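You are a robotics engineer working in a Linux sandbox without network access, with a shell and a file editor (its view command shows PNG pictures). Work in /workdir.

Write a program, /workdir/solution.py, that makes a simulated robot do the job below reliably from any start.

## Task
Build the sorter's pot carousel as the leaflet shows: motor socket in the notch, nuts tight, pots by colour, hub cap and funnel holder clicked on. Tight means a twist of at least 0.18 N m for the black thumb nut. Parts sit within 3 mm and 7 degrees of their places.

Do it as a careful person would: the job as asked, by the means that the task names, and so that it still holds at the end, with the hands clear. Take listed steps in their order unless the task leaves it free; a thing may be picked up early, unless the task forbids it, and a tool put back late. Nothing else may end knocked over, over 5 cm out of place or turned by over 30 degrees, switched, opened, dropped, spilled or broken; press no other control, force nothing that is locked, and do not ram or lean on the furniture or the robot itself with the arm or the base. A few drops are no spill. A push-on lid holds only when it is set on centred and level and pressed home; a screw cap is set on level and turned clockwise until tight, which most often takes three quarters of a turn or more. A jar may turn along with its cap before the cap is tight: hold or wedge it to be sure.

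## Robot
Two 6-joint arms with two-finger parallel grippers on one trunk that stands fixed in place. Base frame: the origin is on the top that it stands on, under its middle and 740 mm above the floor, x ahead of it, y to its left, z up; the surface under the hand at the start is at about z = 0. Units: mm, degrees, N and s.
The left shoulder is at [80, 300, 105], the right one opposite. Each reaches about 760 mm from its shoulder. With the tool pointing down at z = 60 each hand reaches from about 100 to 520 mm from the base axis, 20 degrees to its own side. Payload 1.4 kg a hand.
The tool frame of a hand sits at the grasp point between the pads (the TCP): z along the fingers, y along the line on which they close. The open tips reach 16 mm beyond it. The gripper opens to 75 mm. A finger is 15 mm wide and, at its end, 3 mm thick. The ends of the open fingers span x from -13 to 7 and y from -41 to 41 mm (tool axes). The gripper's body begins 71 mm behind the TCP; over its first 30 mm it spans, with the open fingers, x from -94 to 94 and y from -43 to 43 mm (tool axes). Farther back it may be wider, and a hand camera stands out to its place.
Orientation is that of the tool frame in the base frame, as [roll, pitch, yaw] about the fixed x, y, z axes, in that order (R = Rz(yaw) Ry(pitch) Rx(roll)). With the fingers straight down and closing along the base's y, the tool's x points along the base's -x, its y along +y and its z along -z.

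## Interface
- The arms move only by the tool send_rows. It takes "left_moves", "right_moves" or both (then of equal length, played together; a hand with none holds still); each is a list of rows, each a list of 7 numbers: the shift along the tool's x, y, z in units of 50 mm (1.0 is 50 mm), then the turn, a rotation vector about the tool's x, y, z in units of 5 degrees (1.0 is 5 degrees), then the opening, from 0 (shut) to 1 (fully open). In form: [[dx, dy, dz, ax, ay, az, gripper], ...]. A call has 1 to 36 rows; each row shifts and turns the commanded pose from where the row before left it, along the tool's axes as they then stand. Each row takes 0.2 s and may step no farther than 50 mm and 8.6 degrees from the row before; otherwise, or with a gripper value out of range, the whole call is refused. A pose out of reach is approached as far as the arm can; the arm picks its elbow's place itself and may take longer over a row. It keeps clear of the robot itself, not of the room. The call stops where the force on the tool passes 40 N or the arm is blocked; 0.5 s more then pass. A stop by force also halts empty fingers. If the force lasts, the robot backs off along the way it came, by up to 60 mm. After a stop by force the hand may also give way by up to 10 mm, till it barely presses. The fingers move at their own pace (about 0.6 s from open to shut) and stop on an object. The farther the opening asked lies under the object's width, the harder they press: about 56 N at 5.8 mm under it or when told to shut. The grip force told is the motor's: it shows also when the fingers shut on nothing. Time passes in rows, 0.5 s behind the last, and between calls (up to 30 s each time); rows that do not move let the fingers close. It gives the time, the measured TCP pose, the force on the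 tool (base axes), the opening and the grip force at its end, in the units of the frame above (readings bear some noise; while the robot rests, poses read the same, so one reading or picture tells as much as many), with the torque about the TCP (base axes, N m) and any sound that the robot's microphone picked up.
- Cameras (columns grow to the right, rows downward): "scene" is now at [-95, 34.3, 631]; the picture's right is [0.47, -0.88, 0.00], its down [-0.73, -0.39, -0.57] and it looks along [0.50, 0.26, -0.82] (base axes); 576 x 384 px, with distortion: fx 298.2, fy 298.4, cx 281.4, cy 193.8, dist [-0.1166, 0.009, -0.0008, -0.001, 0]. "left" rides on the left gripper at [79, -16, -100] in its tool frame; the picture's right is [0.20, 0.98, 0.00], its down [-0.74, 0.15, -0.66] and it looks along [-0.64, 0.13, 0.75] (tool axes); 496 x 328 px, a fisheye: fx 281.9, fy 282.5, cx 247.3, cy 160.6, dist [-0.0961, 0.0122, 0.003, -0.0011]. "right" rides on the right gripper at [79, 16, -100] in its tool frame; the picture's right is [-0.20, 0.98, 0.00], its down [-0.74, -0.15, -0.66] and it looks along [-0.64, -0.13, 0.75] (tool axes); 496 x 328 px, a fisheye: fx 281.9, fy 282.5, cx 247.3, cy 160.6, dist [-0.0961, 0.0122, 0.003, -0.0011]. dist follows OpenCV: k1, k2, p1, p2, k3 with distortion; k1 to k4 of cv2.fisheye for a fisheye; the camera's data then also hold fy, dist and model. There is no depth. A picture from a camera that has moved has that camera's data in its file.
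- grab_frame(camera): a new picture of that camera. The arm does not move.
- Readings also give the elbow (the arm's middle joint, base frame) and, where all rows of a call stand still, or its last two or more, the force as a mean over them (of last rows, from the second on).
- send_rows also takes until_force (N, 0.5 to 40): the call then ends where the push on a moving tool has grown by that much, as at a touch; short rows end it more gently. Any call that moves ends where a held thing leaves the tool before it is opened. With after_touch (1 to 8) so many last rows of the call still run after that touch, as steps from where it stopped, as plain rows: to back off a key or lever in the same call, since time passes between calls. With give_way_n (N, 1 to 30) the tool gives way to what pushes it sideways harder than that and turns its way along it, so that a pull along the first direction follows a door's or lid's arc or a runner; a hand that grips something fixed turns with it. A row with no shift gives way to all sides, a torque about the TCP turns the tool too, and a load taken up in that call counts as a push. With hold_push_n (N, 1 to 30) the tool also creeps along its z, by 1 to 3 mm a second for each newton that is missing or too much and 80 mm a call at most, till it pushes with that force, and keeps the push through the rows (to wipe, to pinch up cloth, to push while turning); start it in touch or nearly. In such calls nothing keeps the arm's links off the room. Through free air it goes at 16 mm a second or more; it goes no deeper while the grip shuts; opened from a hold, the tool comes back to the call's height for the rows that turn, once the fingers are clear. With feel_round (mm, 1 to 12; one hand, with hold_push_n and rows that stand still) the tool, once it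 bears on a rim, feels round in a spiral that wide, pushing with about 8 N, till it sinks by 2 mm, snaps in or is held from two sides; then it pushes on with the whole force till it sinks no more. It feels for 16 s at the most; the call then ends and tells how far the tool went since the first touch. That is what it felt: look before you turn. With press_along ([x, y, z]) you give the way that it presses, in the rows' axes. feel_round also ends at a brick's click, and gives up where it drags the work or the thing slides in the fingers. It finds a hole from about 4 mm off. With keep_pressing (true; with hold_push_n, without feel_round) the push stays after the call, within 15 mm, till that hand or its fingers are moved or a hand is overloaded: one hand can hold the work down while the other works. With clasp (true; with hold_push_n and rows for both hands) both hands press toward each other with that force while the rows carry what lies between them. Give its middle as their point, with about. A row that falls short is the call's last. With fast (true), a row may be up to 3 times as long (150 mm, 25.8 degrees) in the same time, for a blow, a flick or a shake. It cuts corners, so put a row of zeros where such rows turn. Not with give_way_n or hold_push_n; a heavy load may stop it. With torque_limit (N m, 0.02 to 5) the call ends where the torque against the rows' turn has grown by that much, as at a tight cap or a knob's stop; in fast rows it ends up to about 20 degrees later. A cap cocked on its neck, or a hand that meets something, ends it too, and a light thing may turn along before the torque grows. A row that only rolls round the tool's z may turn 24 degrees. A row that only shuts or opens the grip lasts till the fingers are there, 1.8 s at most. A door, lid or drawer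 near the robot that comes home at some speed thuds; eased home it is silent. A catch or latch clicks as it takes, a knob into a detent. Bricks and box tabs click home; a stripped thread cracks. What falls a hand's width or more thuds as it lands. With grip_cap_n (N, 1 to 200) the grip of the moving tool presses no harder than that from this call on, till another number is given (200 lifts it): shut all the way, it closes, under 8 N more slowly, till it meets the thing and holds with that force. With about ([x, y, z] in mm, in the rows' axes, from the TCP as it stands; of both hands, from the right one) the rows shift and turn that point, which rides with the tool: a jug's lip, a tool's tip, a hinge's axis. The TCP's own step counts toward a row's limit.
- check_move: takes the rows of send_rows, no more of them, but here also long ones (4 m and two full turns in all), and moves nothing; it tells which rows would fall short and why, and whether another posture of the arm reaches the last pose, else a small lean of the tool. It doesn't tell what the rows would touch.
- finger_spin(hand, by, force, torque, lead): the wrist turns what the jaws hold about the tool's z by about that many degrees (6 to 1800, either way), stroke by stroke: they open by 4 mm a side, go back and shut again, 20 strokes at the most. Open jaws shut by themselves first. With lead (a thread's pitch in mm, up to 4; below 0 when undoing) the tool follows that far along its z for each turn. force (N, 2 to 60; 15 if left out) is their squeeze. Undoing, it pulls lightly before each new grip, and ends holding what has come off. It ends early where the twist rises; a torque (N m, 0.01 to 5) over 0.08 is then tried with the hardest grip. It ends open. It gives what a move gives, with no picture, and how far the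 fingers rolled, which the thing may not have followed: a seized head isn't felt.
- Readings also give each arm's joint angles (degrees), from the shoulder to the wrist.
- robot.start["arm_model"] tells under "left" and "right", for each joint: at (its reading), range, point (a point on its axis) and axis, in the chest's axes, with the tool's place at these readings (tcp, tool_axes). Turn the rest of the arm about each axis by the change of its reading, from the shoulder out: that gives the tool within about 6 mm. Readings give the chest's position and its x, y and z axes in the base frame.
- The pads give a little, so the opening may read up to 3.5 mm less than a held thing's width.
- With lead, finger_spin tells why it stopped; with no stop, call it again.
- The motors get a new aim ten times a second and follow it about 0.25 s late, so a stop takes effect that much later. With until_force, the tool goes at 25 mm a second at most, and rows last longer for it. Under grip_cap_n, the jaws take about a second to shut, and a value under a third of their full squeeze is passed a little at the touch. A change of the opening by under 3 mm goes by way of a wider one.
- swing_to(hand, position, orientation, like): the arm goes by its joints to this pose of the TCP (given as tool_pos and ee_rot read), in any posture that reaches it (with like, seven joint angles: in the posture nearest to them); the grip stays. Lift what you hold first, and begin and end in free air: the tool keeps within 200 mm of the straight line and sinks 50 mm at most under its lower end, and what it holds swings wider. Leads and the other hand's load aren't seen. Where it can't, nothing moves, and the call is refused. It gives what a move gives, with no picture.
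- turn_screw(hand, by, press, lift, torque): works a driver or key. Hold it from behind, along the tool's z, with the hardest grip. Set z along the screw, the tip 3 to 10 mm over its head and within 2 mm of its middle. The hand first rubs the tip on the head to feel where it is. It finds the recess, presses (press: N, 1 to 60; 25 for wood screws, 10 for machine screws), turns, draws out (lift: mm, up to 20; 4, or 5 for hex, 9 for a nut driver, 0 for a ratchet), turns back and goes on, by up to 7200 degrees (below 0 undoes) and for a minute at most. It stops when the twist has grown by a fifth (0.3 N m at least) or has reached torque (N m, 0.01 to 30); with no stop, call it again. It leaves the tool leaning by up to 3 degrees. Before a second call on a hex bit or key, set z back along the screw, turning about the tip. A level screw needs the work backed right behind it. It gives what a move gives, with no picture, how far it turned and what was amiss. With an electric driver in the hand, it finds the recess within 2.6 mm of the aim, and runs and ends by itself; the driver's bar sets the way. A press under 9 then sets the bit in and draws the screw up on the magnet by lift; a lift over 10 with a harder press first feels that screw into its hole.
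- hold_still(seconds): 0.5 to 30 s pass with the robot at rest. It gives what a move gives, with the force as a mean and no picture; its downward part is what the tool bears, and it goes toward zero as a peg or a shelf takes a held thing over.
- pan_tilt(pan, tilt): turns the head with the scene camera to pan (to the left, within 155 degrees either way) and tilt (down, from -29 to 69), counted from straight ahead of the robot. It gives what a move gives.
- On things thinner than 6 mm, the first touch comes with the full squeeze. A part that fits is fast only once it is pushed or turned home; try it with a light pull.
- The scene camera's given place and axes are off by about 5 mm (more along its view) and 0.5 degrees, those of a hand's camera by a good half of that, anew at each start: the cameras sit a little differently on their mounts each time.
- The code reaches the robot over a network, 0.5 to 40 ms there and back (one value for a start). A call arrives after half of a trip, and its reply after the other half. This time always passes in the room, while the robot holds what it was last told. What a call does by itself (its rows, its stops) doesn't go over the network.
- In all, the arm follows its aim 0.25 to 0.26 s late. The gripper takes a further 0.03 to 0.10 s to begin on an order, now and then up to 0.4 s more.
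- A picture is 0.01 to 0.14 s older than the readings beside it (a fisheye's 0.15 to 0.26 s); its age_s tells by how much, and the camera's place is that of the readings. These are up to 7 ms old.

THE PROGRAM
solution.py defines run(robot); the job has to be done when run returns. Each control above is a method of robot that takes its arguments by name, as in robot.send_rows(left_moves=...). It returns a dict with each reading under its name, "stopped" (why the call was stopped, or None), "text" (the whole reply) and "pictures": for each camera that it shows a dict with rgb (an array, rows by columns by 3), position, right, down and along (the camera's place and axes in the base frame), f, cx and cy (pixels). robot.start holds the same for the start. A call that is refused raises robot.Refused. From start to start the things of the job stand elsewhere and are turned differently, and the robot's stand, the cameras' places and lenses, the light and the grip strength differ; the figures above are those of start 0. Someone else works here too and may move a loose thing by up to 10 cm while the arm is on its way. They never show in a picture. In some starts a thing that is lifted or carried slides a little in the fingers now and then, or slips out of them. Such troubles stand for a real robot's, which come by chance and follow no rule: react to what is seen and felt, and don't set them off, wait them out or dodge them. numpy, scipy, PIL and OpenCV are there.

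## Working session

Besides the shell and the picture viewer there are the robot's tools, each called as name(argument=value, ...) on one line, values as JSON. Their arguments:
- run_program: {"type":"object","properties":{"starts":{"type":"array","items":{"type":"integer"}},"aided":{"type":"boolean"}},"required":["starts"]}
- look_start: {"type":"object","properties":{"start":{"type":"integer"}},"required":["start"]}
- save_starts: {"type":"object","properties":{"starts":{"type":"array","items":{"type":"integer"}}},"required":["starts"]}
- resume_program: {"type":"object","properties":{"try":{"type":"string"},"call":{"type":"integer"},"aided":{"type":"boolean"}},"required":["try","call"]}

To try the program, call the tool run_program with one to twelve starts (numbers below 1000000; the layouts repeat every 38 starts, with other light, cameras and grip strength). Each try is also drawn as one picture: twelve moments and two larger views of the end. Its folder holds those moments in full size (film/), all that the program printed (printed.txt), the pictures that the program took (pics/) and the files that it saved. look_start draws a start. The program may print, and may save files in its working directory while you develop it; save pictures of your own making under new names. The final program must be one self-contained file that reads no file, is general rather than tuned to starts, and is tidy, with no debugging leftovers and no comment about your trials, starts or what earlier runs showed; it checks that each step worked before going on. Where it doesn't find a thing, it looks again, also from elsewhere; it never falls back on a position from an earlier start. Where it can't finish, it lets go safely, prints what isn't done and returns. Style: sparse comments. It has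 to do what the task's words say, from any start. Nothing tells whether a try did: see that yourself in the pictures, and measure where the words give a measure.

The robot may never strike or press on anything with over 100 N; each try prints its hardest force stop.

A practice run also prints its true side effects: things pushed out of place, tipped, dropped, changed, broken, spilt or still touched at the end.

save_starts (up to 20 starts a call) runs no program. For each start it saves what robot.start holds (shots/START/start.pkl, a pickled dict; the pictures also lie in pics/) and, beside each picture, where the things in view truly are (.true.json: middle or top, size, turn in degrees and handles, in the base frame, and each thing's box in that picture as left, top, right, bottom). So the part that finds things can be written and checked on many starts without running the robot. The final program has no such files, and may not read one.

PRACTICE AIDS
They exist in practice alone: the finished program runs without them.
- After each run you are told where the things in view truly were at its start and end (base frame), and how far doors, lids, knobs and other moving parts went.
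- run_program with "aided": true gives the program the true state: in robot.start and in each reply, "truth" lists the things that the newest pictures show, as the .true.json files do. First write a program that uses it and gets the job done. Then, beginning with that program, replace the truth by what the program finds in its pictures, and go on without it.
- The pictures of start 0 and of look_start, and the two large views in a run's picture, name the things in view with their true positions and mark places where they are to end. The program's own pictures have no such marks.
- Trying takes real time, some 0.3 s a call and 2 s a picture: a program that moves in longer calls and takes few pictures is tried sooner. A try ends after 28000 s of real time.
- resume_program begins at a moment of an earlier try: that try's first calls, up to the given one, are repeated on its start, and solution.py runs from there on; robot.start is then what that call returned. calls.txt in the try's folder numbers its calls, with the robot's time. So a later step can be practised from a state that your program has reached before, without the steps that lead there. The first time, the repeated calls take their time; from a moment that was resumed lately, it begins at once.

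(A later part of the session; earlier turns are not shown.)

```bash
cd /workdir; cat prog/45_find.py prog/60_arm.py
```

```text
# ---------------------------------------------------------------- finding things anywhere

RESTS = {'funnel': [(0, 360), (180, 360), (73.3, 20)], 'motor': [(0, 360)]}
BERTHS = {'plate': (-8, 35, 12, 30), 'funnel': (88, -88, 8, 14)}
RIMS = {'leaflet': ([shift(x) @ ry(-63) for x in (500, 520, 540)], rounded(148, 210, 1, 0, 2), ry(90) @ shift(0, 0, -148), [0]),
        'basket': ([shift(0, 0, 80)], rounded(170, 130, 25, 0, 4), shift(0, 0, -80), range(-9, 10, 3)),
        'tray': ([shift(0, 0, 8)], rounded(140, 145, 12, 0), shift(0, 0, -8), range(-8, 9, 2)),
        'turntable': ([shift(0, 0, 7)], ring(88, 0), shift(0, 0, -7), [0])}


def sort_of(part):
    return part.name.split()[-1]


def blur(image, sigma):
    return cv2.GaussianBlur(image.astype(np.float32), (0, 0), sigma)


def correlate(image, template):
    return cv2.matchTemplate(image.astype(np.float32), template.astype(np.float32), cv2.TM_CCORR)


def resting(shape, T, floor):
    """The pose T, raised or lowered till the shape touches the floor."""
    return shift(0, 0, floor - apply(T, shape.points)[..., 2].min(-1)) @ T


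def floor_at(world, p, part=None):
    """The height of what lies under a point, and how far it is from there to a tray's rim."""
    floor, rim = 0.0, 99.0
    for tray in world.known():
        if sort_of(tray) == 'tray':
            at = apply(inv(world.pose(tray)), np.r_[p[:2], 0])[:2]
            outside = (np.abs(at) - (139, 144)).max()
            floor, rim = 4.0 if outside < 0 else floor, min(rim, abs(outside))
            if tray.name == 'white tray' and part and part.name in BERTHS:
                *middle, height, reach = BERTHS[part.name]
                floor = height if norm(at - middle) < reach else floor
    return floor, rim


def on_level(eye, rays, z):
    return eye + rays * ((z - eye[2]) / np.minimum(rays[..., 2], -1e-3))[..., None]


def edge_chart(world, views, plane, step):
    """All views laid on a plane: its grid, the edges' doubled directions, the saturation, and where any view shows it."""
    grid = np.dstack(np.meshgrid(np.arange(-60, 750, step), np.arange(-900, 901, step), [0.0]))
    total, seen = np.zeros((*grid.shape[:2], 3), np.float32), np.zeros(grid.shape[:2], np.float32)
    for view in views:
        C = apply(inv(world.pose(world.camera(view))) @ plane, grid)
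        uv, coarse = view.pixels(C), C[::4, ::4].reshape(-1, 3)
        free = cast(world.scene(view), unit(coarse))[0] > norm(coarse, axis=1) - 25
        free = cv2.resize(free.reshape(C[::4, ::4].shape[:2]).astype(np.float32), C.shape[1::-1])
        shown = view.shows(uv) & (free > 0.95) & (C[..., 2] > 0.3 * norm(C, axis=2))
        tone, saturation = blur(sample(view.tone, np.clip(uv, -9, 999)), 0.7), sample(view.hsv, np.clip(uv, -9, 999))[..., 1]
        gx, gy = cv2.Sobel(tone, -1, 1, 0) / 4, cv2.Sobel(tone, -1, 0, 1) / 4
        power = np.sqrt((gx * gx + gy * gy).sum(2)) + 1e-6
        weight = 1 / power / (power + 0.06)
        total += np.dstack([(gx * gx - gy * gy).sum(2) * weight, 2 * (gx * gy).sum(2) * weight, saturation]) * shown[..., None]
        seen += shown
    return grid, *np.moveaxis(total / np.maximum(seen, 1)[..., None], 2, 0), np.minimum(seen, 1)


def find_by_rim(world, views, part, allowed, step=3.0):
    """Scores and poses for a thing with no colour of its own, by its rim among the edges."""
    planes, loop, offset, yaws = RIMS[sort_of(part)]
    found, n = [], int(norm(loop, axis=1).max() / step) + 4
    for plane in planes:
        grid, cosine, sine, saturation, seen = edge_chart(world, views, plane, step)
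        places = apply(plane, grid + offset[:3, 3])
        coloured = cv2.blur(ramp(saturation, 0.18, 0.32) * seen, (n, n)) / (cv2.blur(seen, (n, n)) + 0.01)
        fitting = allowed(places) * (np.abs(places[..., 2]) < 15) * (1 - 0.6 * ramp(coloured, 0.45, 0.85))
        for yaw in yaws:
            A, sides = apply(rz(yaw), loop)[:, :2] / step, np.zeros((4, 2 * n + 1, 2 * n + 1, 3), np.float32)
            for a, b in zip(A, np.roll(A, 1, 0)):
                x, y = unit(b - a)
                cv2.line(sides[round(np.arctan2(y, x) * 2 / np.pi) % 4], *np.round([a + n, b + n]).astype(int).tolist(),
                         (y * y - x * x, -2 * x * y, 1))
            scores = []
            for side in sides:
                c, s, shown = (cv2.filter2D(chart, -1, blur(side[..., k], 0.9) / side[..., 2].sum(), borderType=cv2.BORDER_CONSTANT)
                               for k, chart in enumerate((cosine, sine, seen)))
                scores.append((c + s + 0.05) / (0.25 + 0.8 * shown))
            score = (np.mean(scores, 0) + np.min(scores, 0)) / 2 * fitting
            for _ in range(3):
                at = np.unravel_index(np.argmax(score), score.shape)
                found.append((score[at], plane @ shift(*grid[at]) @ rz(yaw) @ offset))
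                score[norm(grid - grid[at], axis=2) < 130] = 0
    return sorted(found, key=lambda f: -f[0])


class Patch:
    """A small square picture of a paint's key round a point in the room, less what known things account for."""
    SIZE, MORE = 20, 12

    def __init__(self, world, view, scene, paint, point, reach):
        self.camera, self.paint = world.pose(world.camera(view)), PAINTS.index(paint)
        centre = apply(inv(self.camera), point)
        step = max(reach / norm(centre) / (self.SIZE - 5), 0.5 / view.f[0])
        right = unit(np.cross((0, 1, 0), centre))
        grid = np.arange(-self.SIZE - self.MORE, self.SIZE + self.MORE + 1) * step
        self.rays = unit(unit(centre) + grid[None, :, None] * right + grid[:, None, None] * np.cross(unit(centre), right))
        uv, self.soft = view.pixels(self.rays), max(1 / (step * view.f[0]), 0.6)
        dist, paints = (a.reshape(uv.shape[:2]) for a in cast(scene, self.rays.reshape(-1, 3))[:2])
        taken = cv2.dilate((paints == self.paint).astype(np.uint8), np.ones((3, 3)), iterations=int(2 * self.soft + 1))
        self.valid = view.shows(uv) & (dist > norm(centre) - 0.5 * reach) & (taken == 0)
        self.key = sample(view.key(paint), np.clip(uv, -9, 999)) * self.valid

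    def match(self, shape, T, slide):
        """How well the shape's paint covers the key, slid by up to so many cells; its share in sight; the ray there."""
        rays = self.rays[self.MORE:-self.MORE, self.MORE:-self.MORE]
        dist, paints = cast([(shape, inv(self.camera) @ T)], rays.reshape(-1, 3))[:2]
        painted = (paints == self.paint).reshape(rays.shape[:2])
        model, around = blur(painted, self.soft), 0.5 + 0.5 * (blur(painted, 2 + self.soft) > 0.04)
        cut = slice(self.MORE - slide, len(self.key) - self.MORE + slide)
        key, valid = self.key[cut, cut], self.valid[cut, cut]
        both, shown = correlate(key, model), np.maximum(correlate(valid, model ** 2), 0) + 1e-3
        share = shown / ((model ** 2).sum() + 0.01)
        score = both / np.sqrt(shown * (np.maximum(correlate(key ** 2, around), 0) + 1e-3)) * ramp(both / shown, 0.1, 0.45)
        i, j = np.unravel_index(np.argmax(score * ramp(share, 0.1, 0.6)), score.shape)
        ray = self.camera[:3, :3] @ self.rays[self.SIZE + self.MORE - slide + i, self.SIZE + self.MORE - slide + j]
        return score[i, j], min(share[i, j], 1.0), ray


def blobs(view, camera, scene, paint, height, reach, allowed):
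    """Points at a height in the room where a paint stands out on about the right scale, and nothing known explains it."""
    key = blur(view.key(paint) * view.open, 0.8)
    uv = 2 * np.argwhere(key[::2, ::2] > 0.25)[:, ::-1]
    uv, sums = uv[::1 + len(uv) // 6000], cv2.integral(key)
    rays = view.rays(uv)
    points = on_level(camera[:3, 3], rays @ camera[:3, :3].T, height)
    away, (dist, paints) = norm(points - camera[:3, 3], axis=1), cast(scene, rays)[:2]

    def mean(radius):
        (u0, v0), (u1, v1) = (np.clip(uv + s * (radius * view.f[0] / away + 1)[:, None], 0, (view.w, view.h)).astype(int).T for s in (-1, 1))
        return (sums[v1, u1] - sums[v0, u1] - sums[v1, u0] + sums[v0, u0]) / np.maximum((u1 - u0) * (v1 - v0), 1)

    worth = key[uv[:, 1], uv[:, 0]] * (mean(0.5 * reach) - mean(1.8 * reach)) / (mean(0.5 * reach) + 0.1)
    worth *= allowed(points) & (dist > away - reach / 2) & (paints != PAINTS.index(paint))
    for _ in range(8):
        if worth.max(initial=0) > 0.1:
            yield points[np.argmax(worth)]
            worth[norm(points - points[np.argmax(worth)], axis=1) < max(reach, 25)] = 0


def find_by_paint(world, views, part, shape, allowed):
    """Scores and poses for a coloured part: tries its ways to rest on each blob, then checks them in all views."""
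    paint, found = part.kind.paint, []
    painted = shape.faces[shape.paint == PAINTS.index(paint)].reshape(-1, 3)
    anchor = (painted.min(0) + painted.max(0)) / 2
    reach = norm(painted - anchor, axis=1).max()
    step = {0: 360, 1: 12, 2: 12}.get(part.kind.turns)
    rests = [resting(shape, rz(yaw) @ ry(lean) @ shift(*-anchor), 0)
             for lean, step in RESTS.get(part.name, [(0, step)]) for yaw in range(0, 360 // (part.kind.turns or 1), step)]
    height = np.mean([apply(T, anchor)[2] for T in rests])
    scenes = [world.scene(view, world.family(part)) for view in views]
    for view, scene in zip(views, scenes):
        camera = world.pose(world.camera(view))
        for seed in blobs(view, camera, scene, paint, height + 2, reach, allowed):
            patch, eye, matches = Patch(world, view, scene, paint, seed, reach), camera[:3, 3], []
            for T in rests:
                at = apply(T, anchor)
                floor = floor_at(world, on_level(eye, seed - eye, at[2] + 6), part)[0]
                score, share, ray = patch.match(shape, shift(*on_level(eye, seed - eye, at[2] + floor) - at) @ T, Patch.MORE)
                floor = floor_at(world, on_level(eye, ray, at[2] + 6), part)[0]
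                matches.append((score * ramp(share, 0.1, 0.6), shift(*on_level(eye, ray, at[2] + floor) - at) @ T))
            found += sorted(matches, key=lambda f: -f[0])[:5]
    checked = []
    for first, T in distinct(sorted(found, key=lambda f: -f[0])[:60])[:12]:
        score, share = np.array([Patch(world, view, scene, paint, apply(T, anchor), reach).match(shape, T, 5)[:2]
                                 for view, scene in zip(views, scenes)]).T
        checked.append(((first * 0.5 + score @ share ** 2) / (0.55 + share @ share), T))
    return sorted(checked, key=lambda f: -f[0])


def distinct(found):
    kept = []
    for score, T in found:
        if all(norm(untwist(inv(other) @ T)) > 11 for _, other in kept):
            kept.append((score, T))
    return kept


def doubts(world, part, T):
    """How far off a part that was found may be: it lies flat unless it is at a tray's rim or stands on a point."""
    rim = floor_at(world, apply(T, part.kind.shape.middle), part)[1]
    loose = not part.kind.rough and part.name != 'base' and rim < part.kind.shape.radius + 8
    lean = 10 if loose else 5 if part.name == 'funnel' else 0.3
    return np.array([9, 9, 6 if part.name == 'leaflet' else 3 if loose else 0.7, lean, lean, 3 if part.kind.rough else 9])


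def find(world, views, part, near=None, barred=(), least=1.28):
    """Looks for a part all over the views, or near a point, and enters it in the estimate. Tells whether it is there."""
    def allowed(P):
        ok = (P[..., 0] > -40) & (P[..., 0] < 660) & (np.hypot(P[..., 0] - 60, np.abs(P[..., 1]) - 300) < 680)
        if near is not None:
            ok &= norm(P[..., :2] - near[:2], axis=-1) < 170
        for p, radius in barred:
            ok &= norm(P[..., :2] - p[:2], axis=-1) > radius
        return ok

    family = world.family(part)
    shape = joined([(p.kind.shape, np.eye(4) if p is part else world.between(part, p)[0]) for p in family])
    if part.kind.paint:
        found = distinct([f for f in find_by_paint(world, views, part, shape, allowed) if f[0] > 0.5])[:5]
    else:
        found = [f for f in find_by_rim(world, views, part, allowed)[:1] if f[0] > 0.3]
    if part.name == 'turntable':
        found = [(score + 0.25, shift(0, 0, floor_at(world, T[:3, 3])[0]) @ T) for score, T in found]
    if part.name in ('turntable', 'motor'):
        found = [(score, T @ rz(yaw)) for score, T in found[:2] for yaw in range(0, 90, 10)]
    best = (0.0, None)
    for score, T in found:
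        R, fits = np.kron(np.eye(2), T[:3, :3]), []
        for view in views:
            camera = world.pose(world.camera(view))
            fit = view.refine(shape, inv(camera) @ T, R.T @ np.diag(np.square(doubts(world, part, T) * 0.6)) @ R,
                              world.scene(view, family))
            fits += [(fit.count, fit.score, camera @ fit.T)] if fit and fit.count else []
        total = score + sum(count * value for count, value, _ in fits) / (sum(f[0] for f in fits) + 10)
        if total > best[0]:
            best = total, T
            count, value, fitted = max(fits, key=lambda f: f[0] * f[1] ** 3, default=(0, 0, T))
            if value > 0.6:
                best = total, shift(*fitted[:2, 3] - T[:2, 3], 0) @ T @ rz(heading(inv(T) @ fitted) if part.kind.turns else 0)
    total, T = best
    if total < least:
        return False
    if part.T is not None and part.name == 'motor':
        T = T @ rz(90 * np.round(heading(inv(T) @ world.pose(part)) / 90))
    world.put(part, T, doubts(world, part, T))
    for view in views:
        world.see(view, part)
    return True


def survey(world, views, names):
    """Finds things in the given order: the big ones come first, as they hide and carry the small ones."""
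    for name in names:
        part, plate = world.parts[name], world.parts['plate']
        trays = [(world.pose(p)[:3, 3], 255) for p in world.known() if sort_of(p) == 'tray' and p is not part]
        near = world.pose(plate)[:3, 3] if name == 'white tray' and plate.T is not None else None
        large = part.kind.rough
        find(world, views, part, near, trays if large and name != 'leaflet' else (), 1.0 if large else 1.28)


def label_votes(world, view, motor):
    """For the motor's four sides: how surely the pale label, which is over the socket, shows there or does not."""
    x, z = (a.ravel() for a in np.meshgrid(np.arange(-12, 13, 2.0), np.arange(14, 27, 1.5)))
    band, rim = np.c_[x, np.full(len(x), -21.3), z], np.c_[x, np.full((len(x), 2), (-21.3, 35))]
    votes = np.zeros(4)
    for k in range(4):
        T = world.between(world.camera(view), motor)[0] @ rz(90 * k)
        C = apply(T, np.vstack([band, rim]))
        clear = view.shows(view.pixels(C)) & (cast(world.scene(view), unit(C))[0] > norm(C, axis=1) - 3)
        light = np.median(sample(view.img, np.clip(view.pixels(C), -9, 999)).max(1).reshape(2, -1), 1)
        facing = T[:3, 1] @ unit(C[0])
        weight = ramp(facing, 0.15, 0.33) * ramp(16 * facing * view.f[0] / norm(C[0]), 2.5, 5) * (clear.mean() > 0.85)
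        votes[k] = weight * np.clip((light[0] / (light[1] + 0.01) - 0.49) / 0.045, -4, 4)
    return votes


# ---------------------------------------------------------------- moving a soft arm

STIFFNESS = np.radians([80, 80, 80, 10, 10, 10])
FRICTION = np.array([0.3, 0.5, 0.6, 0.5, 0.35, 0.5])
ROCKING = (2.0, 2.0, -1.7, -1.7, 1.3, 1.3, -1.0, -1.0, 0.7, 0)


def take_readings(world, reply):
    for hand in SIDE:
        q = np.delete(reply[f'{hand}_joint angles'], 2)
        p = fk(hand, q)[:3, 3]
        J = jacobian(hand, q, p)[:3]
        finer = J.T @ np.linalg.solve(J @ J.T + 2 * np.eye(3), reply[f'{hand}_tool_pos'] - p)
        world.read(hand, q + finer, reply[f'{hand}_opening'])


class Arm:
    """Keeps track of the commanded joint angles (aim), and of how far they have to lead the read ones (sag)."""

    def __init__(self, robot, world, hand):
        self.robot, self.world, self.hand = robot, world, hand
        self.aim, self.bias, self.opening, self.adrift = self.q, np.zeros(6), 75.0, True
        self.reply, self.clicked = robot.start, False

    @property
    def q(self):
        return self.world.q[self.hand]

    def sag(self, q):
        part = self.world.held(self.hand)
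        return self.bias - (gravity(self.hand, q, part.kind.mass if part else 0) - gravity(self.hand, q, 0)) / STIFFNESS

    def note(self, reply):
        self.reply = reply
        self.clicked |= any('heard' in line and ('snap' in line or 'click' in line) for line in reply['text'].splitlines())
        take_readings(self.world, reply)

    def send(self, aims, rest=0, openings=(), **options):
        """One row to each aim, or more where the step is long. Tells whether all rows ran."""
        rows, last, most = [], self.aim, 2.5 if options.get('fast') else 1
        for k, aim in enumerate(np.clip([*aims, *[aims[-1] if len(aims) else last] * rest], LOW + 0.3, HIGH - 0.3)):
            self.opening = openings[k] if k < len(openings) else self.opening
            step = untwist(inv(fk(self.hand, last)) @ fk(self.hand, aim))
            poses = fk(self.hand, np.linspace(last, aim, 2 + int(max(norm(step[:3]) / 46, norm(step[3:]) / 8) / most)))
            rows += [[*(untwist(D) / (50, 50, 50, 5, 5, 5)).tolist(), self.opening / 75] for D in inv(poses[:-1]) @ poses[1:]]
            last = aim
        for k in range(0, len(rows), 36):
            self.note(self.robot.send_rows(**{f'{self.hand}_moves': rows[k:k + 36]}, **options))
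            through = not self.reply['stopped'] and 'short' not in self.reply['text']
            if not through:
                last, self.adrift = self.q + self.sag(self.q), True
                break
        self.aim, part = last, self.world.held(self.hand)
        if part and self.world.opening[self.hand] < 12:
            self.world.attach(part, None)
            raise Lost(part)
        return through

    def glide(self, waypoints, pace=1.0):
        """Aims that take the joints through the waypoints, with a lead for sag and friction."""
        aims, last = [], self.q
        for q in waypoints:
            poses = fk(self.hand, np.linspace(last, q, 9))
            steps = np.array([untwist(D) for D in inv(poses[:-1]) @ poses[1:]])
            n = 1 + int(8 * max(norm(steps[:, :3], axis=1).max() / 30, norm(steps[:, 3:], axis=1).max() / 5.3) / pace)
            t, lead = np.linspace(0, 1, n + 1)[1:, None], 0.8 * FRICTION * np.clip((q - last) / 0.4, -1, 1)
            aims += [p + self.sag(p) + lead for p in last + (q - last) * (t - 0.07 * np.sin(2 * np.pi * t))]
            last = q
        return aims

    def miss(self, q):
        """The TCP's shift from where it is at these readings."""
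        return fk(self.hand, self.q)[:3, 3] - fk(self.hand, q)[:3, 3]

    def settle(self, way, pace=1.0, tolerance=1.5, tries=3):
        """Goes along the waypoints, then rocks the joints ever less so that friction leaves them at the last one."""
        aims, q = self.glide(way, pace), way[-1]
        for _ in range(tries):
            aims += [q + self.sag(q) + k * FRICTION * (1, 1, -1, 1, -1, 1) for k in ROCKING]
            if not self.send(aims, rest=1):
                return False
            aims, self.bias = [], self.bias + np.clip(q - self.q, -1, 1) * np.where(np.abs(q - self.q) > 0.3, 0.8, 0.4)
            if norm(self.miss(q) * (1, 1, 0.5)) < tolerance:
                break
        return True

    def pushing(self, q, point, force, torque=(0, 0, 0)):
        """The aim that makes a point of the tool bear on something with this force and torque at the readings q."""
        J = jacobian(self.hand, q, point)
        return q + self.sag(q) + (np.degrees(J[:3]).T @ force / 1000 + J[3:].T @ torque) / STIFFNESS

    def grip(self, opening):
        self.opening = opening
        return self.send([], rest=2)

    def swing(self, aim):
        """Sets the aim outright, which makes it known again."""
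        T = fk(self.hand, aim)
        try:
            self.note(self.robot.swing_to(hand=self.hand, position=T[:3, 3].tolist(), like=np.insert(aim, 2, 0).tolist(),
                                          orientation=Rotation.from_matrix(T[:3, :3]).as_euler('xyz', degrees=True).tolist()))
        except self.robot.Refused:
            return False
        self.adrift = bool(self.reply['stopped'])
        self.aim = self.q + self.sag(self.q) if self.adrift else aim
        return not self.adrift
```

```bash
cd /workdir; cat prog/50_plan.py prog/70_body.py
```

```text
# ---------------------------------------------------------------- clearance and paths

def finger_balls():
    rows = np.array([(-72, 3, -85, 3, 27), (-38, 7, -54.5, 2.7, 18), (-11, 7, -30, 1, 7), (4, 7, -16, 0, 4.3), (16, 7, -7, 0, 3)])
    balls = []
    for z in (14.5, 10, 4, -3, -11, -20, -30, -42, -55, -67):
        front, back, inner, outer = (np.interp(z, rows[:, 0], rows[:, k]) for k in range(1, 5))
        r = (outer - inner) / 2
        balls += [(x, inner + r, z, r) for x in np.linspace(back + r, front - r, 3 if z > 12 else 4 if z > 0 else 5)]
    return np.array(balls)


def solid_balls(solids):
    balls = []
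    for *centre, hx, hy, hz, corner in solids:
        r = min(hx, hy, hz, 8)
        axes = [np.linspace(r - h, h - r, 1 + int(np.ceil(2 * (h - r) / 13))) for h in (hx, hy, hz)]
        P = np.stack(np.meshgrid(*axes), -1).reshape(-1, 3)
        if corner:
            P[:, :2] *= np.minimum(1, (hx - r) / (norm(P[:, :2], axis=1, keepdims=True) + 1e-9))
        balls.append(np.c_[P + centre, np.full(len(P), r)])
    return np.vstack(balls)


FINGER_BALLS = finger_balls()
LINK_BALLS = {4: [(0, 0, 0, 46), (-35, 0, 0, 42), (30, 0, 0, 38)], 3: [(0, 0, 0, 48)],
              2: [(0, 0, 0, 52), (-45, 0, 45, 48), (-60, 0, 110, 38), (-60, 0, 175, 38)],
              1: [(0, 0, z, 42) for z in (70, 130, 195)]}
FIXED = [drum(42, 0, 800, -20, 0), drum(58, 0, 45, -20, 0), box(700, 800, -2000, 2000, 0, 900)]
FIXED += [s for y in (-300, 300) for s in (drum(47, 0, 150, 60, y), box(22, 98, y - 102, y + 102, 0, 8))]
UPPER_ARM = [0, 0, 132, 32, 40, 150, 20]
TYPICAL = np.array([0, 20, 95, 55, 90, 0.0])
PARKED = np.array([-40, -25, 85, 80, 90, 0.0])


def hand_balls(hand, opening):
    s, finger = SIDE[hand], FINGER_BALLS + (0, opening / 2, 0, 0)
    body = [(x, y, -83, 14) for x in (-80, -56, -32, -9) for y in (-31, 0, 31)]
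    body += [(-44, 0, -122, 40), (-80, 0, -105, 20), (80, -16 * s, -108, 20), (45, -12 * s, -118, 9), (15, -8 * s, -122, 9)]
    return np.vstack([finger, finger * (1, -1, 1, 1), body])


def arm_balls(frames):
    balls = [(apply(frames[k], np.array(b, float)[:, :3]), np.array(b)[:, 3]) for k, b in LINK_BALLS.items()]
    return np.concatenate([b[0] for b in balls], -2), np.concatenate([b[1] for b in balls])


def box_distance(Q, solids):
    """Signed distance of points, given from the solids' middles in their axes."""
    corner = solids[..., 6]
    x, y, z = (np.abs(Q[..., k]) - solids[..., 3 + k] for k in range(3))
    x, y = x + corner, y + corner
    flat = np.sqrt(np.maximum(x, 0) ** 2 + np.maximum(y, 0) ** 2) + np.minimum(np.maximum(x, y), 0) - corner
    return np.sqrt(np.maximum(flat, 0) ** 2 + np.maximum(z, 0) ** 2) + np.minimum(np.maximum(flat, z), 0)


class Room:
    """What one arm has to keep clear of, as things stand now or once the other arm is parked."""

    def __init__(self, world, hand, without=(), parked=False):
        self.world, self.hand, self.root = world, hand, world.root(hand)
        self.offset = world.true_joints(hand, TYPICAL) - TYPICAL
        things = [(np.eye(4), np.array(FIXED, float))]
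        things += [(world.pose(p), p.kind.solids) for p in world.known() if p not in without and p.parent != hand]
        self.solids = np.vstack([s for _, s in things]).astype(np.float32)
        self.back = np.array([inv(T @ shift(*s[:3])) for T, solids in things for s in solids], np.float32)
        other = OTHER[hand]
        frames = world.root(other) @ np.array(chain(other, PARKED if parked and other in world.hands else world.true_joints(other)))
        P, r = arm_balls(frames)
        grip = np.array([(-10, 0, -10, 45), (-35, 0, -70, 75), (70, 0, -108, 38)], float)
        self.other = np.vstack([np.c_[P, r], np.c_[apply(frames[6], grip[:, :3]), grip[:, 3]]])

    def joints(self, T):
        return ik(self.hand, inv(self.root) @ T) - self.offset

    def tool(self, q):
        return self.root @ fk(self.hand, q + self.offset)

    def distance(self, P, among=slice(None), within=60):
        """Distance of points P[group, point] to the nearest solid, where that lies within so many mm."""
        P, back, solids = P.astype(np.float32), self.back[among], self.solids[among]
        middle = P.mean(1)
        near = box_distance(np.einsum('mij,nj->nmi', back[:, :3, :3], middle) + back[:, :3, 3], solids)
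        i, m = np.nonzero(near < norm(P - middle[:, None], axis=2).max(1)[:, None] + within)
        out = np.full(P.shape[:2], 200, np.float32)
        if len(i):
            d = box_distance(apply(back[m], P[i]), solids[m, None])
            starts = np.flatnonzero(np.diff(i, prepend=-1))
            out[i[starts]] = np.minimum.reduceat(d, starts)
        return out

    def clearance(self, q, opening, load=None, floor=0.0):
        """The least gaps, at these joint angles, of the finger tips and of all else; load is balls in the tool's axes."""
        frames = [self.root @ T for T in chain(self.hand, np.atleast_2d(q) + self.offset)]
        balls = hand_balls(self.hand, opening)
        tips = balls[:, 2] > 0
        if load is not None:
            balls, tips = np.vstack([balls, load]), np.r_[tips, np.ones(len(load), bool)]
        P = apply(frames[6], balls[:, :3])
        own = box_distance(apply(inv(frames[1]), P) - UPPER_ARM[:3], np.array(UPPER_ARM)) - 8
        gap = np.minimum(np.minimum(self.distance(P), P[..., 2] - floor), own) - balls[:, 3]
        A, r = arm_balls(frames)
        arm = np.minimum(self.distance(A, slice(len(FIXED), None), 80), A[..., 2]) - r
        arm[:, :-3] = np.minimum(arm[:, :-3], self.distance(A[:, :-3], slice(len(FIXED)), 80) - r[:-3])
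        A, r = np.concatenate([A, P[:, ::3]], 1), np.r_[r, balls[::3, 3] + 10]
        other = (norm(A[:, :, None] - self.other[:, :3], axis=3) - self.other[:, 3]).min(2) - r - 15
        return gap[:, tips].min(1), np.min([gap[:, ~tips].min(1), arm.min(1), other.min(1)], 0)

    def path(self, start, goal, opening, load, margin):
        """Joint waypoints that keep a margin, which shrinks near the two ends to what these have."""
        ends = np.array([start, goal])
        tips, gaps = self.tool(ends)[:, :3, 3], np.min(self.clearance(ends, opening, load), 0) - 1.5
        rng = np.random.default_rng(0)

        def free(a, b):
            q = a + (b - a) * np.linspace(0, 1, 2 + int(np.abs((b - a) * (1, 1, 1, 0.6, 0.5, 0.4)).max() / 1.5))[:, None]
            if outreach(q).min() < min(70, outreach(ends).min() - 3) or q[:, 2].min() < min(36, ends[:, 2].min()) - 1:
                return False
            for part in (q[2::5], q):
                if len(part):
                    away = norm(self.tool(part)[:, None, :3, 3] - tips, axis=2)
                    need = np.minimum((gaps + margin / 100 * np.maximum(away - 330 / margin, 0)).min(1), margin)
                    floor = np.clip(0.4 * away.min(1, keepdims=True) - 20, 0, 2 * margin)
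                    if np.any(np.min(self.clearance(part, opening, load, floor), 0) < need):
                        return False
            return True

        def lifted(q):
            if rng.random() < 0.5:
                back = shift(0, 0, rng.uniform(20, 110)) @ self.tool(q) @ shift(0, 0, -rng.uniform(0, 50))
                if slack(self.joints(back)) > 2:
                    return self.joints(back)
            step = rng.uniform((-8, -35, -30, -25, -12, -20), (8, 3, 15, 25, 12, 20)) * rng.uniform(0.2, 1.5)
            return np.clip(q + step, LOW + 3, HIGH - 3)

        if gaps[1] < -4:
            return None
        if free(start, goal):
            return [goal]
        trees = [[[start]], [[goal]]]
        for k in range(500):
            mine, theirs = trees[k % 2], trees[1 - k % 2]
            branch = mine[rng.integers(len(mine)) if k > 40 and k % 5 else 0]
            q = lifted(branch[-1])
            if k > 60 and k % 3 == 0:
                q = q + (theirs[0][0] - q) * rng.uniform(0, 1, 6) * (1, 0, 0, 0, 1, 1)
            if free(branch[-1], q):
                mine.append(branch + [q])
                for twig in sorted(theirs, key=lambda t: norm(t[-1] - q))[:3]:
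                    if free(q, twig[-1]):
                        way = (mine[-1] + twig[::-1])[::-1 if k % 2 else 1]
                        for i in range(len(way) - 2, 0, -1):
                            if free(way[i - 1], way[i + 1]):
                                del way[i]
                        return way[1:]
        return None


def strain(q):
    """A cost for postures near a joint's limit, a stretched elbow or a wrist over the shoulder."""
    ease = np.minimum(q - LOW, HIGH - q)
    cost = (np.maximum(9 - ease, 0) ** 2).sum(-1) / 40 + np.maximum(45 - q[..., 2], 0) ** 2 / 400
    cost = cost + (np.maximum(np.abs(q[..., 4] - 90) - 20, 0) / 25) ** 2 + (q[..., 5] / 200) ** 2 + (q[..., 0] / 200) ** 2
    cost = cost + (np.maximum(100 - outreach(q), 0) / 30) ** 2
    return np.where((slack(q) > 2.5) & (np.abs(q[..., 4] - 90) < 72) & (outreach(q) > 50) & (q[..., 2] > 29), cost, np.inf)


def squeeze(tips, rest):
    """A cost for narrow gaps at the finger tips and elsewhere."""
    cost = np.maximum(4 - tips, 0) ** 2 / 12 + np.maximum(14 - rest, 0) ** 2 / 40
    return np.where((tips > 0.2) & (rest > 1.5), cost, np.inf)


# ---------------------------------------------------------------- grasps and their sequence

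SEATS = {'motor': shift(0, 0, 21), 'plate': shift(0, 0, 61), 'first nut': shift(50, 0, 67), 'second nut': shift(-50, 0, 67),
         'turntable': shift(0, 0, 87), 'cap': shift(0, 0, 109),
         **{f'{c} pot': rz(a) @ shift(59, 0, 91) for c, a in COLOURS.items()},
         'holder': shift(112, 0, 171), 'funnel': shift(59, 0, 145.4)}
GATES = {'motor': [13.4], 'plate': [57, 26, 12.4], 'nut': [6.5], 'turntable': [20], 'cap': [9], 'pot': [7.2],
         'holder': [15.3], 'funnel': [32]}
SPREAD, LIFT = 16, 22


class Grasps:
    """All grasps of a part; those that its symmetry makes alike share a family."""

    def __init__(self, part, grips=None):
        grips, period = grips or part.kind.grips, 360 // (part.kind.turns or 24)
        rows = [(grip, azimuth, lean) for grip in grips for azimuth in grip.azimuths for lean in grip.leans]
        self.grip, self.lean = [row[0] for row in rows], np.array([row[2] for row in rows], float)
        self.pose = np.array([grip.pose(azimuth, lean) for grip, azimuth, lean in rows])
        self.cost = np.minimum(np.abs(self.lean) / 24, 2) ** 2 + np.array([grip.cost for grip in self.grip])
        keys = [(grips.index(grip), azimuth % period, lean) for grip, azimuth, lean in rows]
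        self.family = np.unique(keys, axis=0, return_inverse=True)[1].ravel()
        self.opening = np.array([min(grip.width + SPREAD, 75) for grip in self.grip])

    def costs(self, room, T, rise, check=True):
        """The cost of each grasp with the part at T, and at rise mm over it."""
        tool = T[..., None, :, :] @ self.pose
        q = [room.joints(P) for P in (tool, shift(0, 0, rise) @ tool, tool @ shift(0, 0, -22))]
        cost = strain(q[0]) + 0.3 * strain(q[1]) + 0.1 * strain(q[2]) + self.cost
        cost = np.where(tool[..., 2, 2] < -0.2, cost, np.inf)
        for k in range(3 if check else 0):
            for opening in np.unique(self.opening):
                ok = np.isfinite(cost) & (self.opening == opening)
                if ok.any():
                    cost[ok] += squeeze(*room.clearance(q[k][ok], opening)) * (1 if k == 0 else 0.3)
        return cost

    def best(self, cost):
        """The least cost in each family."""
        order = np.argsort(self.family, kind='stable')
        return np.minimum.reduceat(cost[..., order], np.flatnonzero(np.diff(self.family[order], prepend=-1)), -1)


def staging(world, room, part):
    """Poses to put a part down in on its way, the poses that it then rests in, and what each costs."""
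    kind, ys = part.kind, [world.pose(p)[1, 3] for p in world.known() if 'tray' in p.name or p.name == 'base']
    walls = (room.solids[:, 5] != 2) | (room.solids[:, 3] < 100)
    grid = np.mgrid[110:471:10, min(ys) - 120:max(ys) + 120:10].reshape(2, -1).T
    gap = room.distance(np.c_[grid, np.full(len(grid), 8.0)][:, None], walls, 150)[:, 0]
    spots, poses = [], []
    for k in np.argsort(np.abs(grid[:, 1]) / 15 - np.minimum(gap, kind.shape.radius + 25)):
        if gap[k] > kind.shape.points[:, 1].max() + 8 and len(spots) < 22 and all(norm(grid[k] - s) > 50 for s in spots):
            spots.append(grid[k])
    for p in spots:
        for yaw in range(0, 360 // (kind.turns or 24), 15):
            T = resting(kind.shape, shift(*p, 0) @ rz(yaw) @ shift(*-kind.shape.middle), floor_at(world, p)[0])
            poses.append((T, T, 3.0 if part.name == 'funnel' else 0.0))
        if part.name == 'funnel' and tilt(world.pose(part)) > 30:
            for yaw in range(0, 360, 20):
                lying, tipped = (resting(kind.shape, shift(*p, 0) @ rz(yaw) @ ry(a) @ shift(0, 0, -23), floor_at(world, p)[0])
                                 for a in (73.3, 100))
                poses += [(lying, lying, 1.0), (tipped, lying, 4.0)]
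    if not poses:
        raise Trouble(f'there is no room to put the {part.name} down')
    put, get, extra = (np.array(column) for column in zip(*poses))
    balls = solid_balls(kind.solids)
    gap = (room.distance(apply(put, balls[:, :3]), walls) - balls[:, 3]).min(1)
    return put, get, np.where(gap > 5, extra + np.maximum(20 - gap, 0) / 8, np.inf)


def next_leg(world, part, goal, barred, toll):
    """The hand, the grasp and the pose to bring the part to next: the goal, or a stop that is worth the toll."""
    grasps, now, rise = Grasps(part), world.pose(part), GATES[sort_of(part)][0] + 6
    rooms = [Room(world, hand, [part], parked=True) for hand in world.hands]
    pick = np.array([grasps.costs(room, now, LIFT) for room in rooms])
    for hand, tool in barred:
        alike = norm((now @ grasps.pose - tool)[:, :3, :3], axis=(1, 2)) < 0.4
        pick[world.hands.index(hand), alike] += 3
    first = grasps.best(pick)
    last = grasps.best(np.array([grasps.costs(room, goal, rise) for room in rooms]))
    total, stop = first + last, None
    if total.min() > toll:
        put, get, extra = staging(world, rooms[0], part)
        down, up = (np.stack([grasps.best(grasps.costs(room, T, 20, False)) for room in rooms], 1) for T in (put, get))
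        checked = set()
        while True:
            one = (up + last).min((1, 2)) + extra + toll
            onward = (down + one[:, None, None]).min(0)
            two = (up + onward).min((1, 2)) + extra + toll
            ways = first + down + np.minimum(one, two)[:, None, None]
            k = int(np.argmin(ways.min((1, 2))))
            if ways[k].min() >= total.min():
                break
            todo = {k}
            if two[k] < one[k]:
                family = np.unravel_index(np.argmin(up[k] + onward), onward.shape)
                todo.add(int(np.argmin(down[:, family[0], family[1]] + one)))
            if todo <= checked:
                total, stop = ways[k], put[k]
                break
            for k in todo - checked:
                down[k], up[k] = ([grasps.best(grasps.costs(room, T[k], 20)) for room in rooms] for T in (put, get))
            checked |= todo
    if not np.isfinite(total.min()):
        raise Trouble(f'no grasp brings the {part.name} to its place')
    h, family = np.unravel_index(np.argmin(total), total.shape)
    k = int(np.argmin(np.where(grasps.family == family, pick[h], np.inf)))
    return world.hands[h], grasps.grip[k], grasps.pose[k], stop


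# ---------------------------------------------------------------- looking about and getting about

SLID, MOVED = np.array([4, 1, 4, 3, 8, 3.0]), np.array([6, 6, 0.5, 0.3, 0.3, 8])
INWARD = np.array([48, 0, 70, 75, 90, 0.0])
LARGE = ['plate', 'white tray', 'grey tray', 'basket', 'leaflet']
SMALL = ['plate', 'turntable', 'base', 'holder', 'funnel', *(f'{colour} pot' for colour in COLOURS), 'cap', 'motor',
         'first nut', 'second nut']


class Body:
    def __init__(self, robot):
        self.robot, self.world = robot, World()
        take_readings(self.world, robot.start)
        self.arms = {hand: Arm(robot, self.world, hand) for hand in SIDE}
        self.finger_views, self.view, self.mistaken = dict.fromkeys(SIDE, 0), None, []

    def picture(self, camera):
        return self.world.view(camera, self.robot.grab_frame(camera=camera)['pictures'][camera])

    def panorama(self, pans=(48, 12, -25)):
        views = []
        for pan in pans:
            take_readings(self.world, self.robot.pan_tilt(pan=pan, tilt=52))
            views.append(self.picture('scene'))
        return views

    def middle(self, part):
        return apply(self.world.pose(part), part.kind.shape.middle)

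    def look(self, hand, *wanted):
        """Takes a picture and corrects the estimate by all that is near. Gives the scores of those parts."""
        world, held = self.world, self.world.held(hand)
        self.view = view = self.picture(hand)
        if held:
            world.loosen(held, 0.03 * SLID)
        elif self.finger_views[hand] < 4:
            self.finger_views[hand] += world.see_fingers(view)
        eye, base = world.pose(world.camera(view))[:3, 3], world.parts['base']
        away = {p: norm(self.middle(p) - eye) for p in world.known() if not p.kind.rough and p.parent != OTHER[hand]}
        near = sorted((p for p in away if away[p] < 330 or p in wanted), key=lambda p: away[p] / p.kind.shape.radius)
        strays = {p: (SLID, p) if p is held else (MOVED, p if p.parent is None else base) for p in wanted}
        return {p: world.see(view, p, *strays.get(p, ())) for p in near}

    def sight(self, hand, part):
        """Looks at a part that stands free. Tells whether it is where it was; if it has moved, it is found anew."""
        world, score = self.world, self.look(hand, part)[part]
        if score > 0.72 and (part.sure or part.name not in ('motor', 'funnel')):
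            return True
        before, middle = world.pose(part), self.middle(part)
        if not find(world, [self.view], part, middle):
            if score:
                return True
            raise Lost(part)
        step = inv(before) @ world.pose(part)
        turn = abs(wrap(heading(step), 360 / part.kind.turns)) if part.kind.turns else 0
        same = norm(self.middle(part) - middle) < 12 and max(turn, tilt(step)) < 12
        part.sure &= bool(same)
        return same

    def load(self, hand):
        part = self.world.held(hand)
        if part:
            balls = solid_balls(part.kind.solids)
            return np.c_[apply(self.world.between(hand, part)[0], balls[:, :3]), balls[:, 3]]

    def spread(self, hand):
        return max(self.arms[hand].opening, self.world.opening[hand])

    def travel(self, hand, q, settle=False):
        arm = self.arms[hand]
        if arm.adrift:
            arm.swing(arm.aim)
        room = Room(self.world, hand)
        near = norm(room.tool(q)[:3, 3] - room.tool(arm.q)[:3, 3]) < 70
        ways = (room.path(arm.q, q, self.spread(hand), self.load(hand), margin) for margin in (22, 14, 8)[int(near):])
        way = next(filter(None, ways), None)
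        if way is None:
            raise Trouble(f'the {hand} arm has no clear way')
        if not (arm.settle(way, tries=1) if settle else arm.send(arm.glide(way), rest=2)):
            raise Trouble(f'the {hand} arm was stopped')

    def park(self, *hands):
        for hand in hands:
            if hand in self.world.hands and np.abs(self.arms[hand].q - PARKED).max() > 5:
                self.travel(hand, PARKED)

    def over(self, hand, tool, rise, back=0):
        """Readings about so far over a tool pose, and so far back from it, as far as the joints allow."""
        room = Room(self.world, hand)
        poses = np.array([shift(0, 0, k * rise * up) @ tool @ shift(0, 0, -k * (back + rise * (1 - up)))
                          for k in np.linspace(1, 0, 6) for up in (0.5, 1, 0)])
        q = np.clip(room.joints(poses), LOW + 4, HIGH - 4)
        q = q[(q[:, 2] > 26) & (outreach(q) > 45)]
        if not len(q):
            raise Trouble('a pose is out of reach')
        gap = np.min(room.clearance(q, self.spread(hand), self.load(hand)), 0)
        return q[np.argmax(np.minimum(gap, 18) - 0.2 * np.arange(len(q)))]

    def reach(self, hand, tool, tolerance=1.0):
        """Goes straight to a tool pose nearby."""
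        arm, now = self.arms[hand], self.world.pose(hand)
        step = untwist(inv(now) @ tool)
        way = [self.world.joints(hand, now @ twist(step * k)) for k in ([1] if norm(step[:3]) < 25 else [0.5, 1])]
        if not arm.settle(way, 0.4, tolerance):
            raise Trouble(f'the {hand} arm was stopped')

    def behold(self, point, appeal=lambda eye: 0.0, far=90):
        """Brings the camera of an empty hand to where it sees a point well; appeal rates its places. Gives the hand."""
        azimuth, lean, back = (a.ravel() for a in np.meshgrid(range(0, 360, 20), (-15, 0, 15, 30, 45, 60), far + np.r_[0, 40, 90]))
        tool, options = shift(*point) @ rz(azimuth) @ ry(180 - lean) @ shift(0.47 * back - 32, 0, -back), []
        for hand in self.world.hands:
            room = Room(self.world, hand, parked=True)
            q = room.joints(tool)
            cost = strain(q) + np.abs(lean) / 40 + back / 50 - appeal((tool @ camera_mount(hand))[:, :3, 3])
            ok = np.flatnonzero(np.isfinite(cost) & (tool[:, 2, 3] > 70))
            if len(ok) and not self.world.held(hand):
                options += [(cost[k], hand, q[k]) for k in ok[np.min(room.clearance(q[ok], 75), 0) > 22]]
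        if not options:
            raise Trouble('no hand can look there')
        _, hand, q = min(options, key=lambda option: option[0])
        self.park(OTHER[hand])
        self.arms[hand].opening = 75.0
        self.travel(hand, q)
        return hand

    def survey(self):
        """Finds the things with the scene camera, from postures that leave different places hidden."""
        world, views = self.world, self.panorama()
        survey(world, views, ['basket', 'leaflet', 'base'])
        self.park(*SIDE)
        views += self.panorama((-25, 12, 48))
        if world.parts['base'].T is not None and 'left' in world.hands:
            self.travel('left', INWARD)
            views += self.panorama((48,))
            self.park('left')
        for part in world.known():
            part.T = None
        survey(world, views, LARGE + SMALL)

    def outlooks(self, near):
        """Ever more views in which a missing part may show."""
        self.park(*SIDE)
        yield self.panorama()
        for hand in self.world.hands:
            self.travel(hand, INWARD)
            yield self.panorama((12 + 28 * SIDE[hand],))
            self.park(hand)
        spots = np.mgrid[90:541:150, -450:601:150, 0:1].reshape(3, -1).T
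        for spot in [near, *spots[np.argsort(norm(spots - near, axis=1))]]:
            try:
                hand = self.behold(spot, far=190)
            except Trouble:
                continue
            self.look(hand)
            yield [self.view]

    def locate(self, part):
        """Looks for a part near where it was, then everywhere."""
        world = self.world
        near = np.array([260, 300, 0.0]) if part.T is None else self.middle(part) * (1, 1, 0)
        wrong = [(p, 30) for p, name in self.mistaken if name == part.name]
        if part.T is not None and len(world.family(part)) == 1:
            self.mistaken.append((near, part.name))
        for views in self.outlooks(near):
            barred = wrong if views[0].camera == 'scene' else ()
            if find(world, views, part, near, barred) or find(world, views, part, None, barred):
                part.sure = False
                return
        part.T = None
        raise Trouble(f'the {part.name} is nowhere to be seen')

    def inspect(self, part):
        """Makes out from close by how the funnel lies, or on which side the motor has its socket."""
        world, votes, tried = self.world, np.zeros(4), np.zeros(4)
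        for _ in range(7):
            middle, sides = self.middle(part), -(world.pose(part) @ rz(np.arange(4) * 90))[:, :3, 1]

            def shown(eye):
                return ramp(unit(eye - middle + (0, 0, 28)) @ sides.T, 0.2, 0.55) * (part.name == 'motor')

            hand = self.behold(middle - (0, 0, 15), lambda eye: 4 * shown(eye) @ ((votes > -2.5) * 0.5 ** tried))
            if not self.sight(hand, part):
                votes, tried = np.zeros(4), np.zeros(4)
            if part.name == 'motor':
                votes += label_votes(world, self.view, part)
                tried += shown(world.pose(world.cameras[hand])[:3, 3])
                self.trace('votes', votes, tried)
                if np.diff(np.sort(votes))[-1] < 2.5:
                    continue
                world.attach(part, None, 90 * np.argmax(votes))
            part.sure = True
            return
        raise Trouble('the side of the motor with the socket does not show')
```

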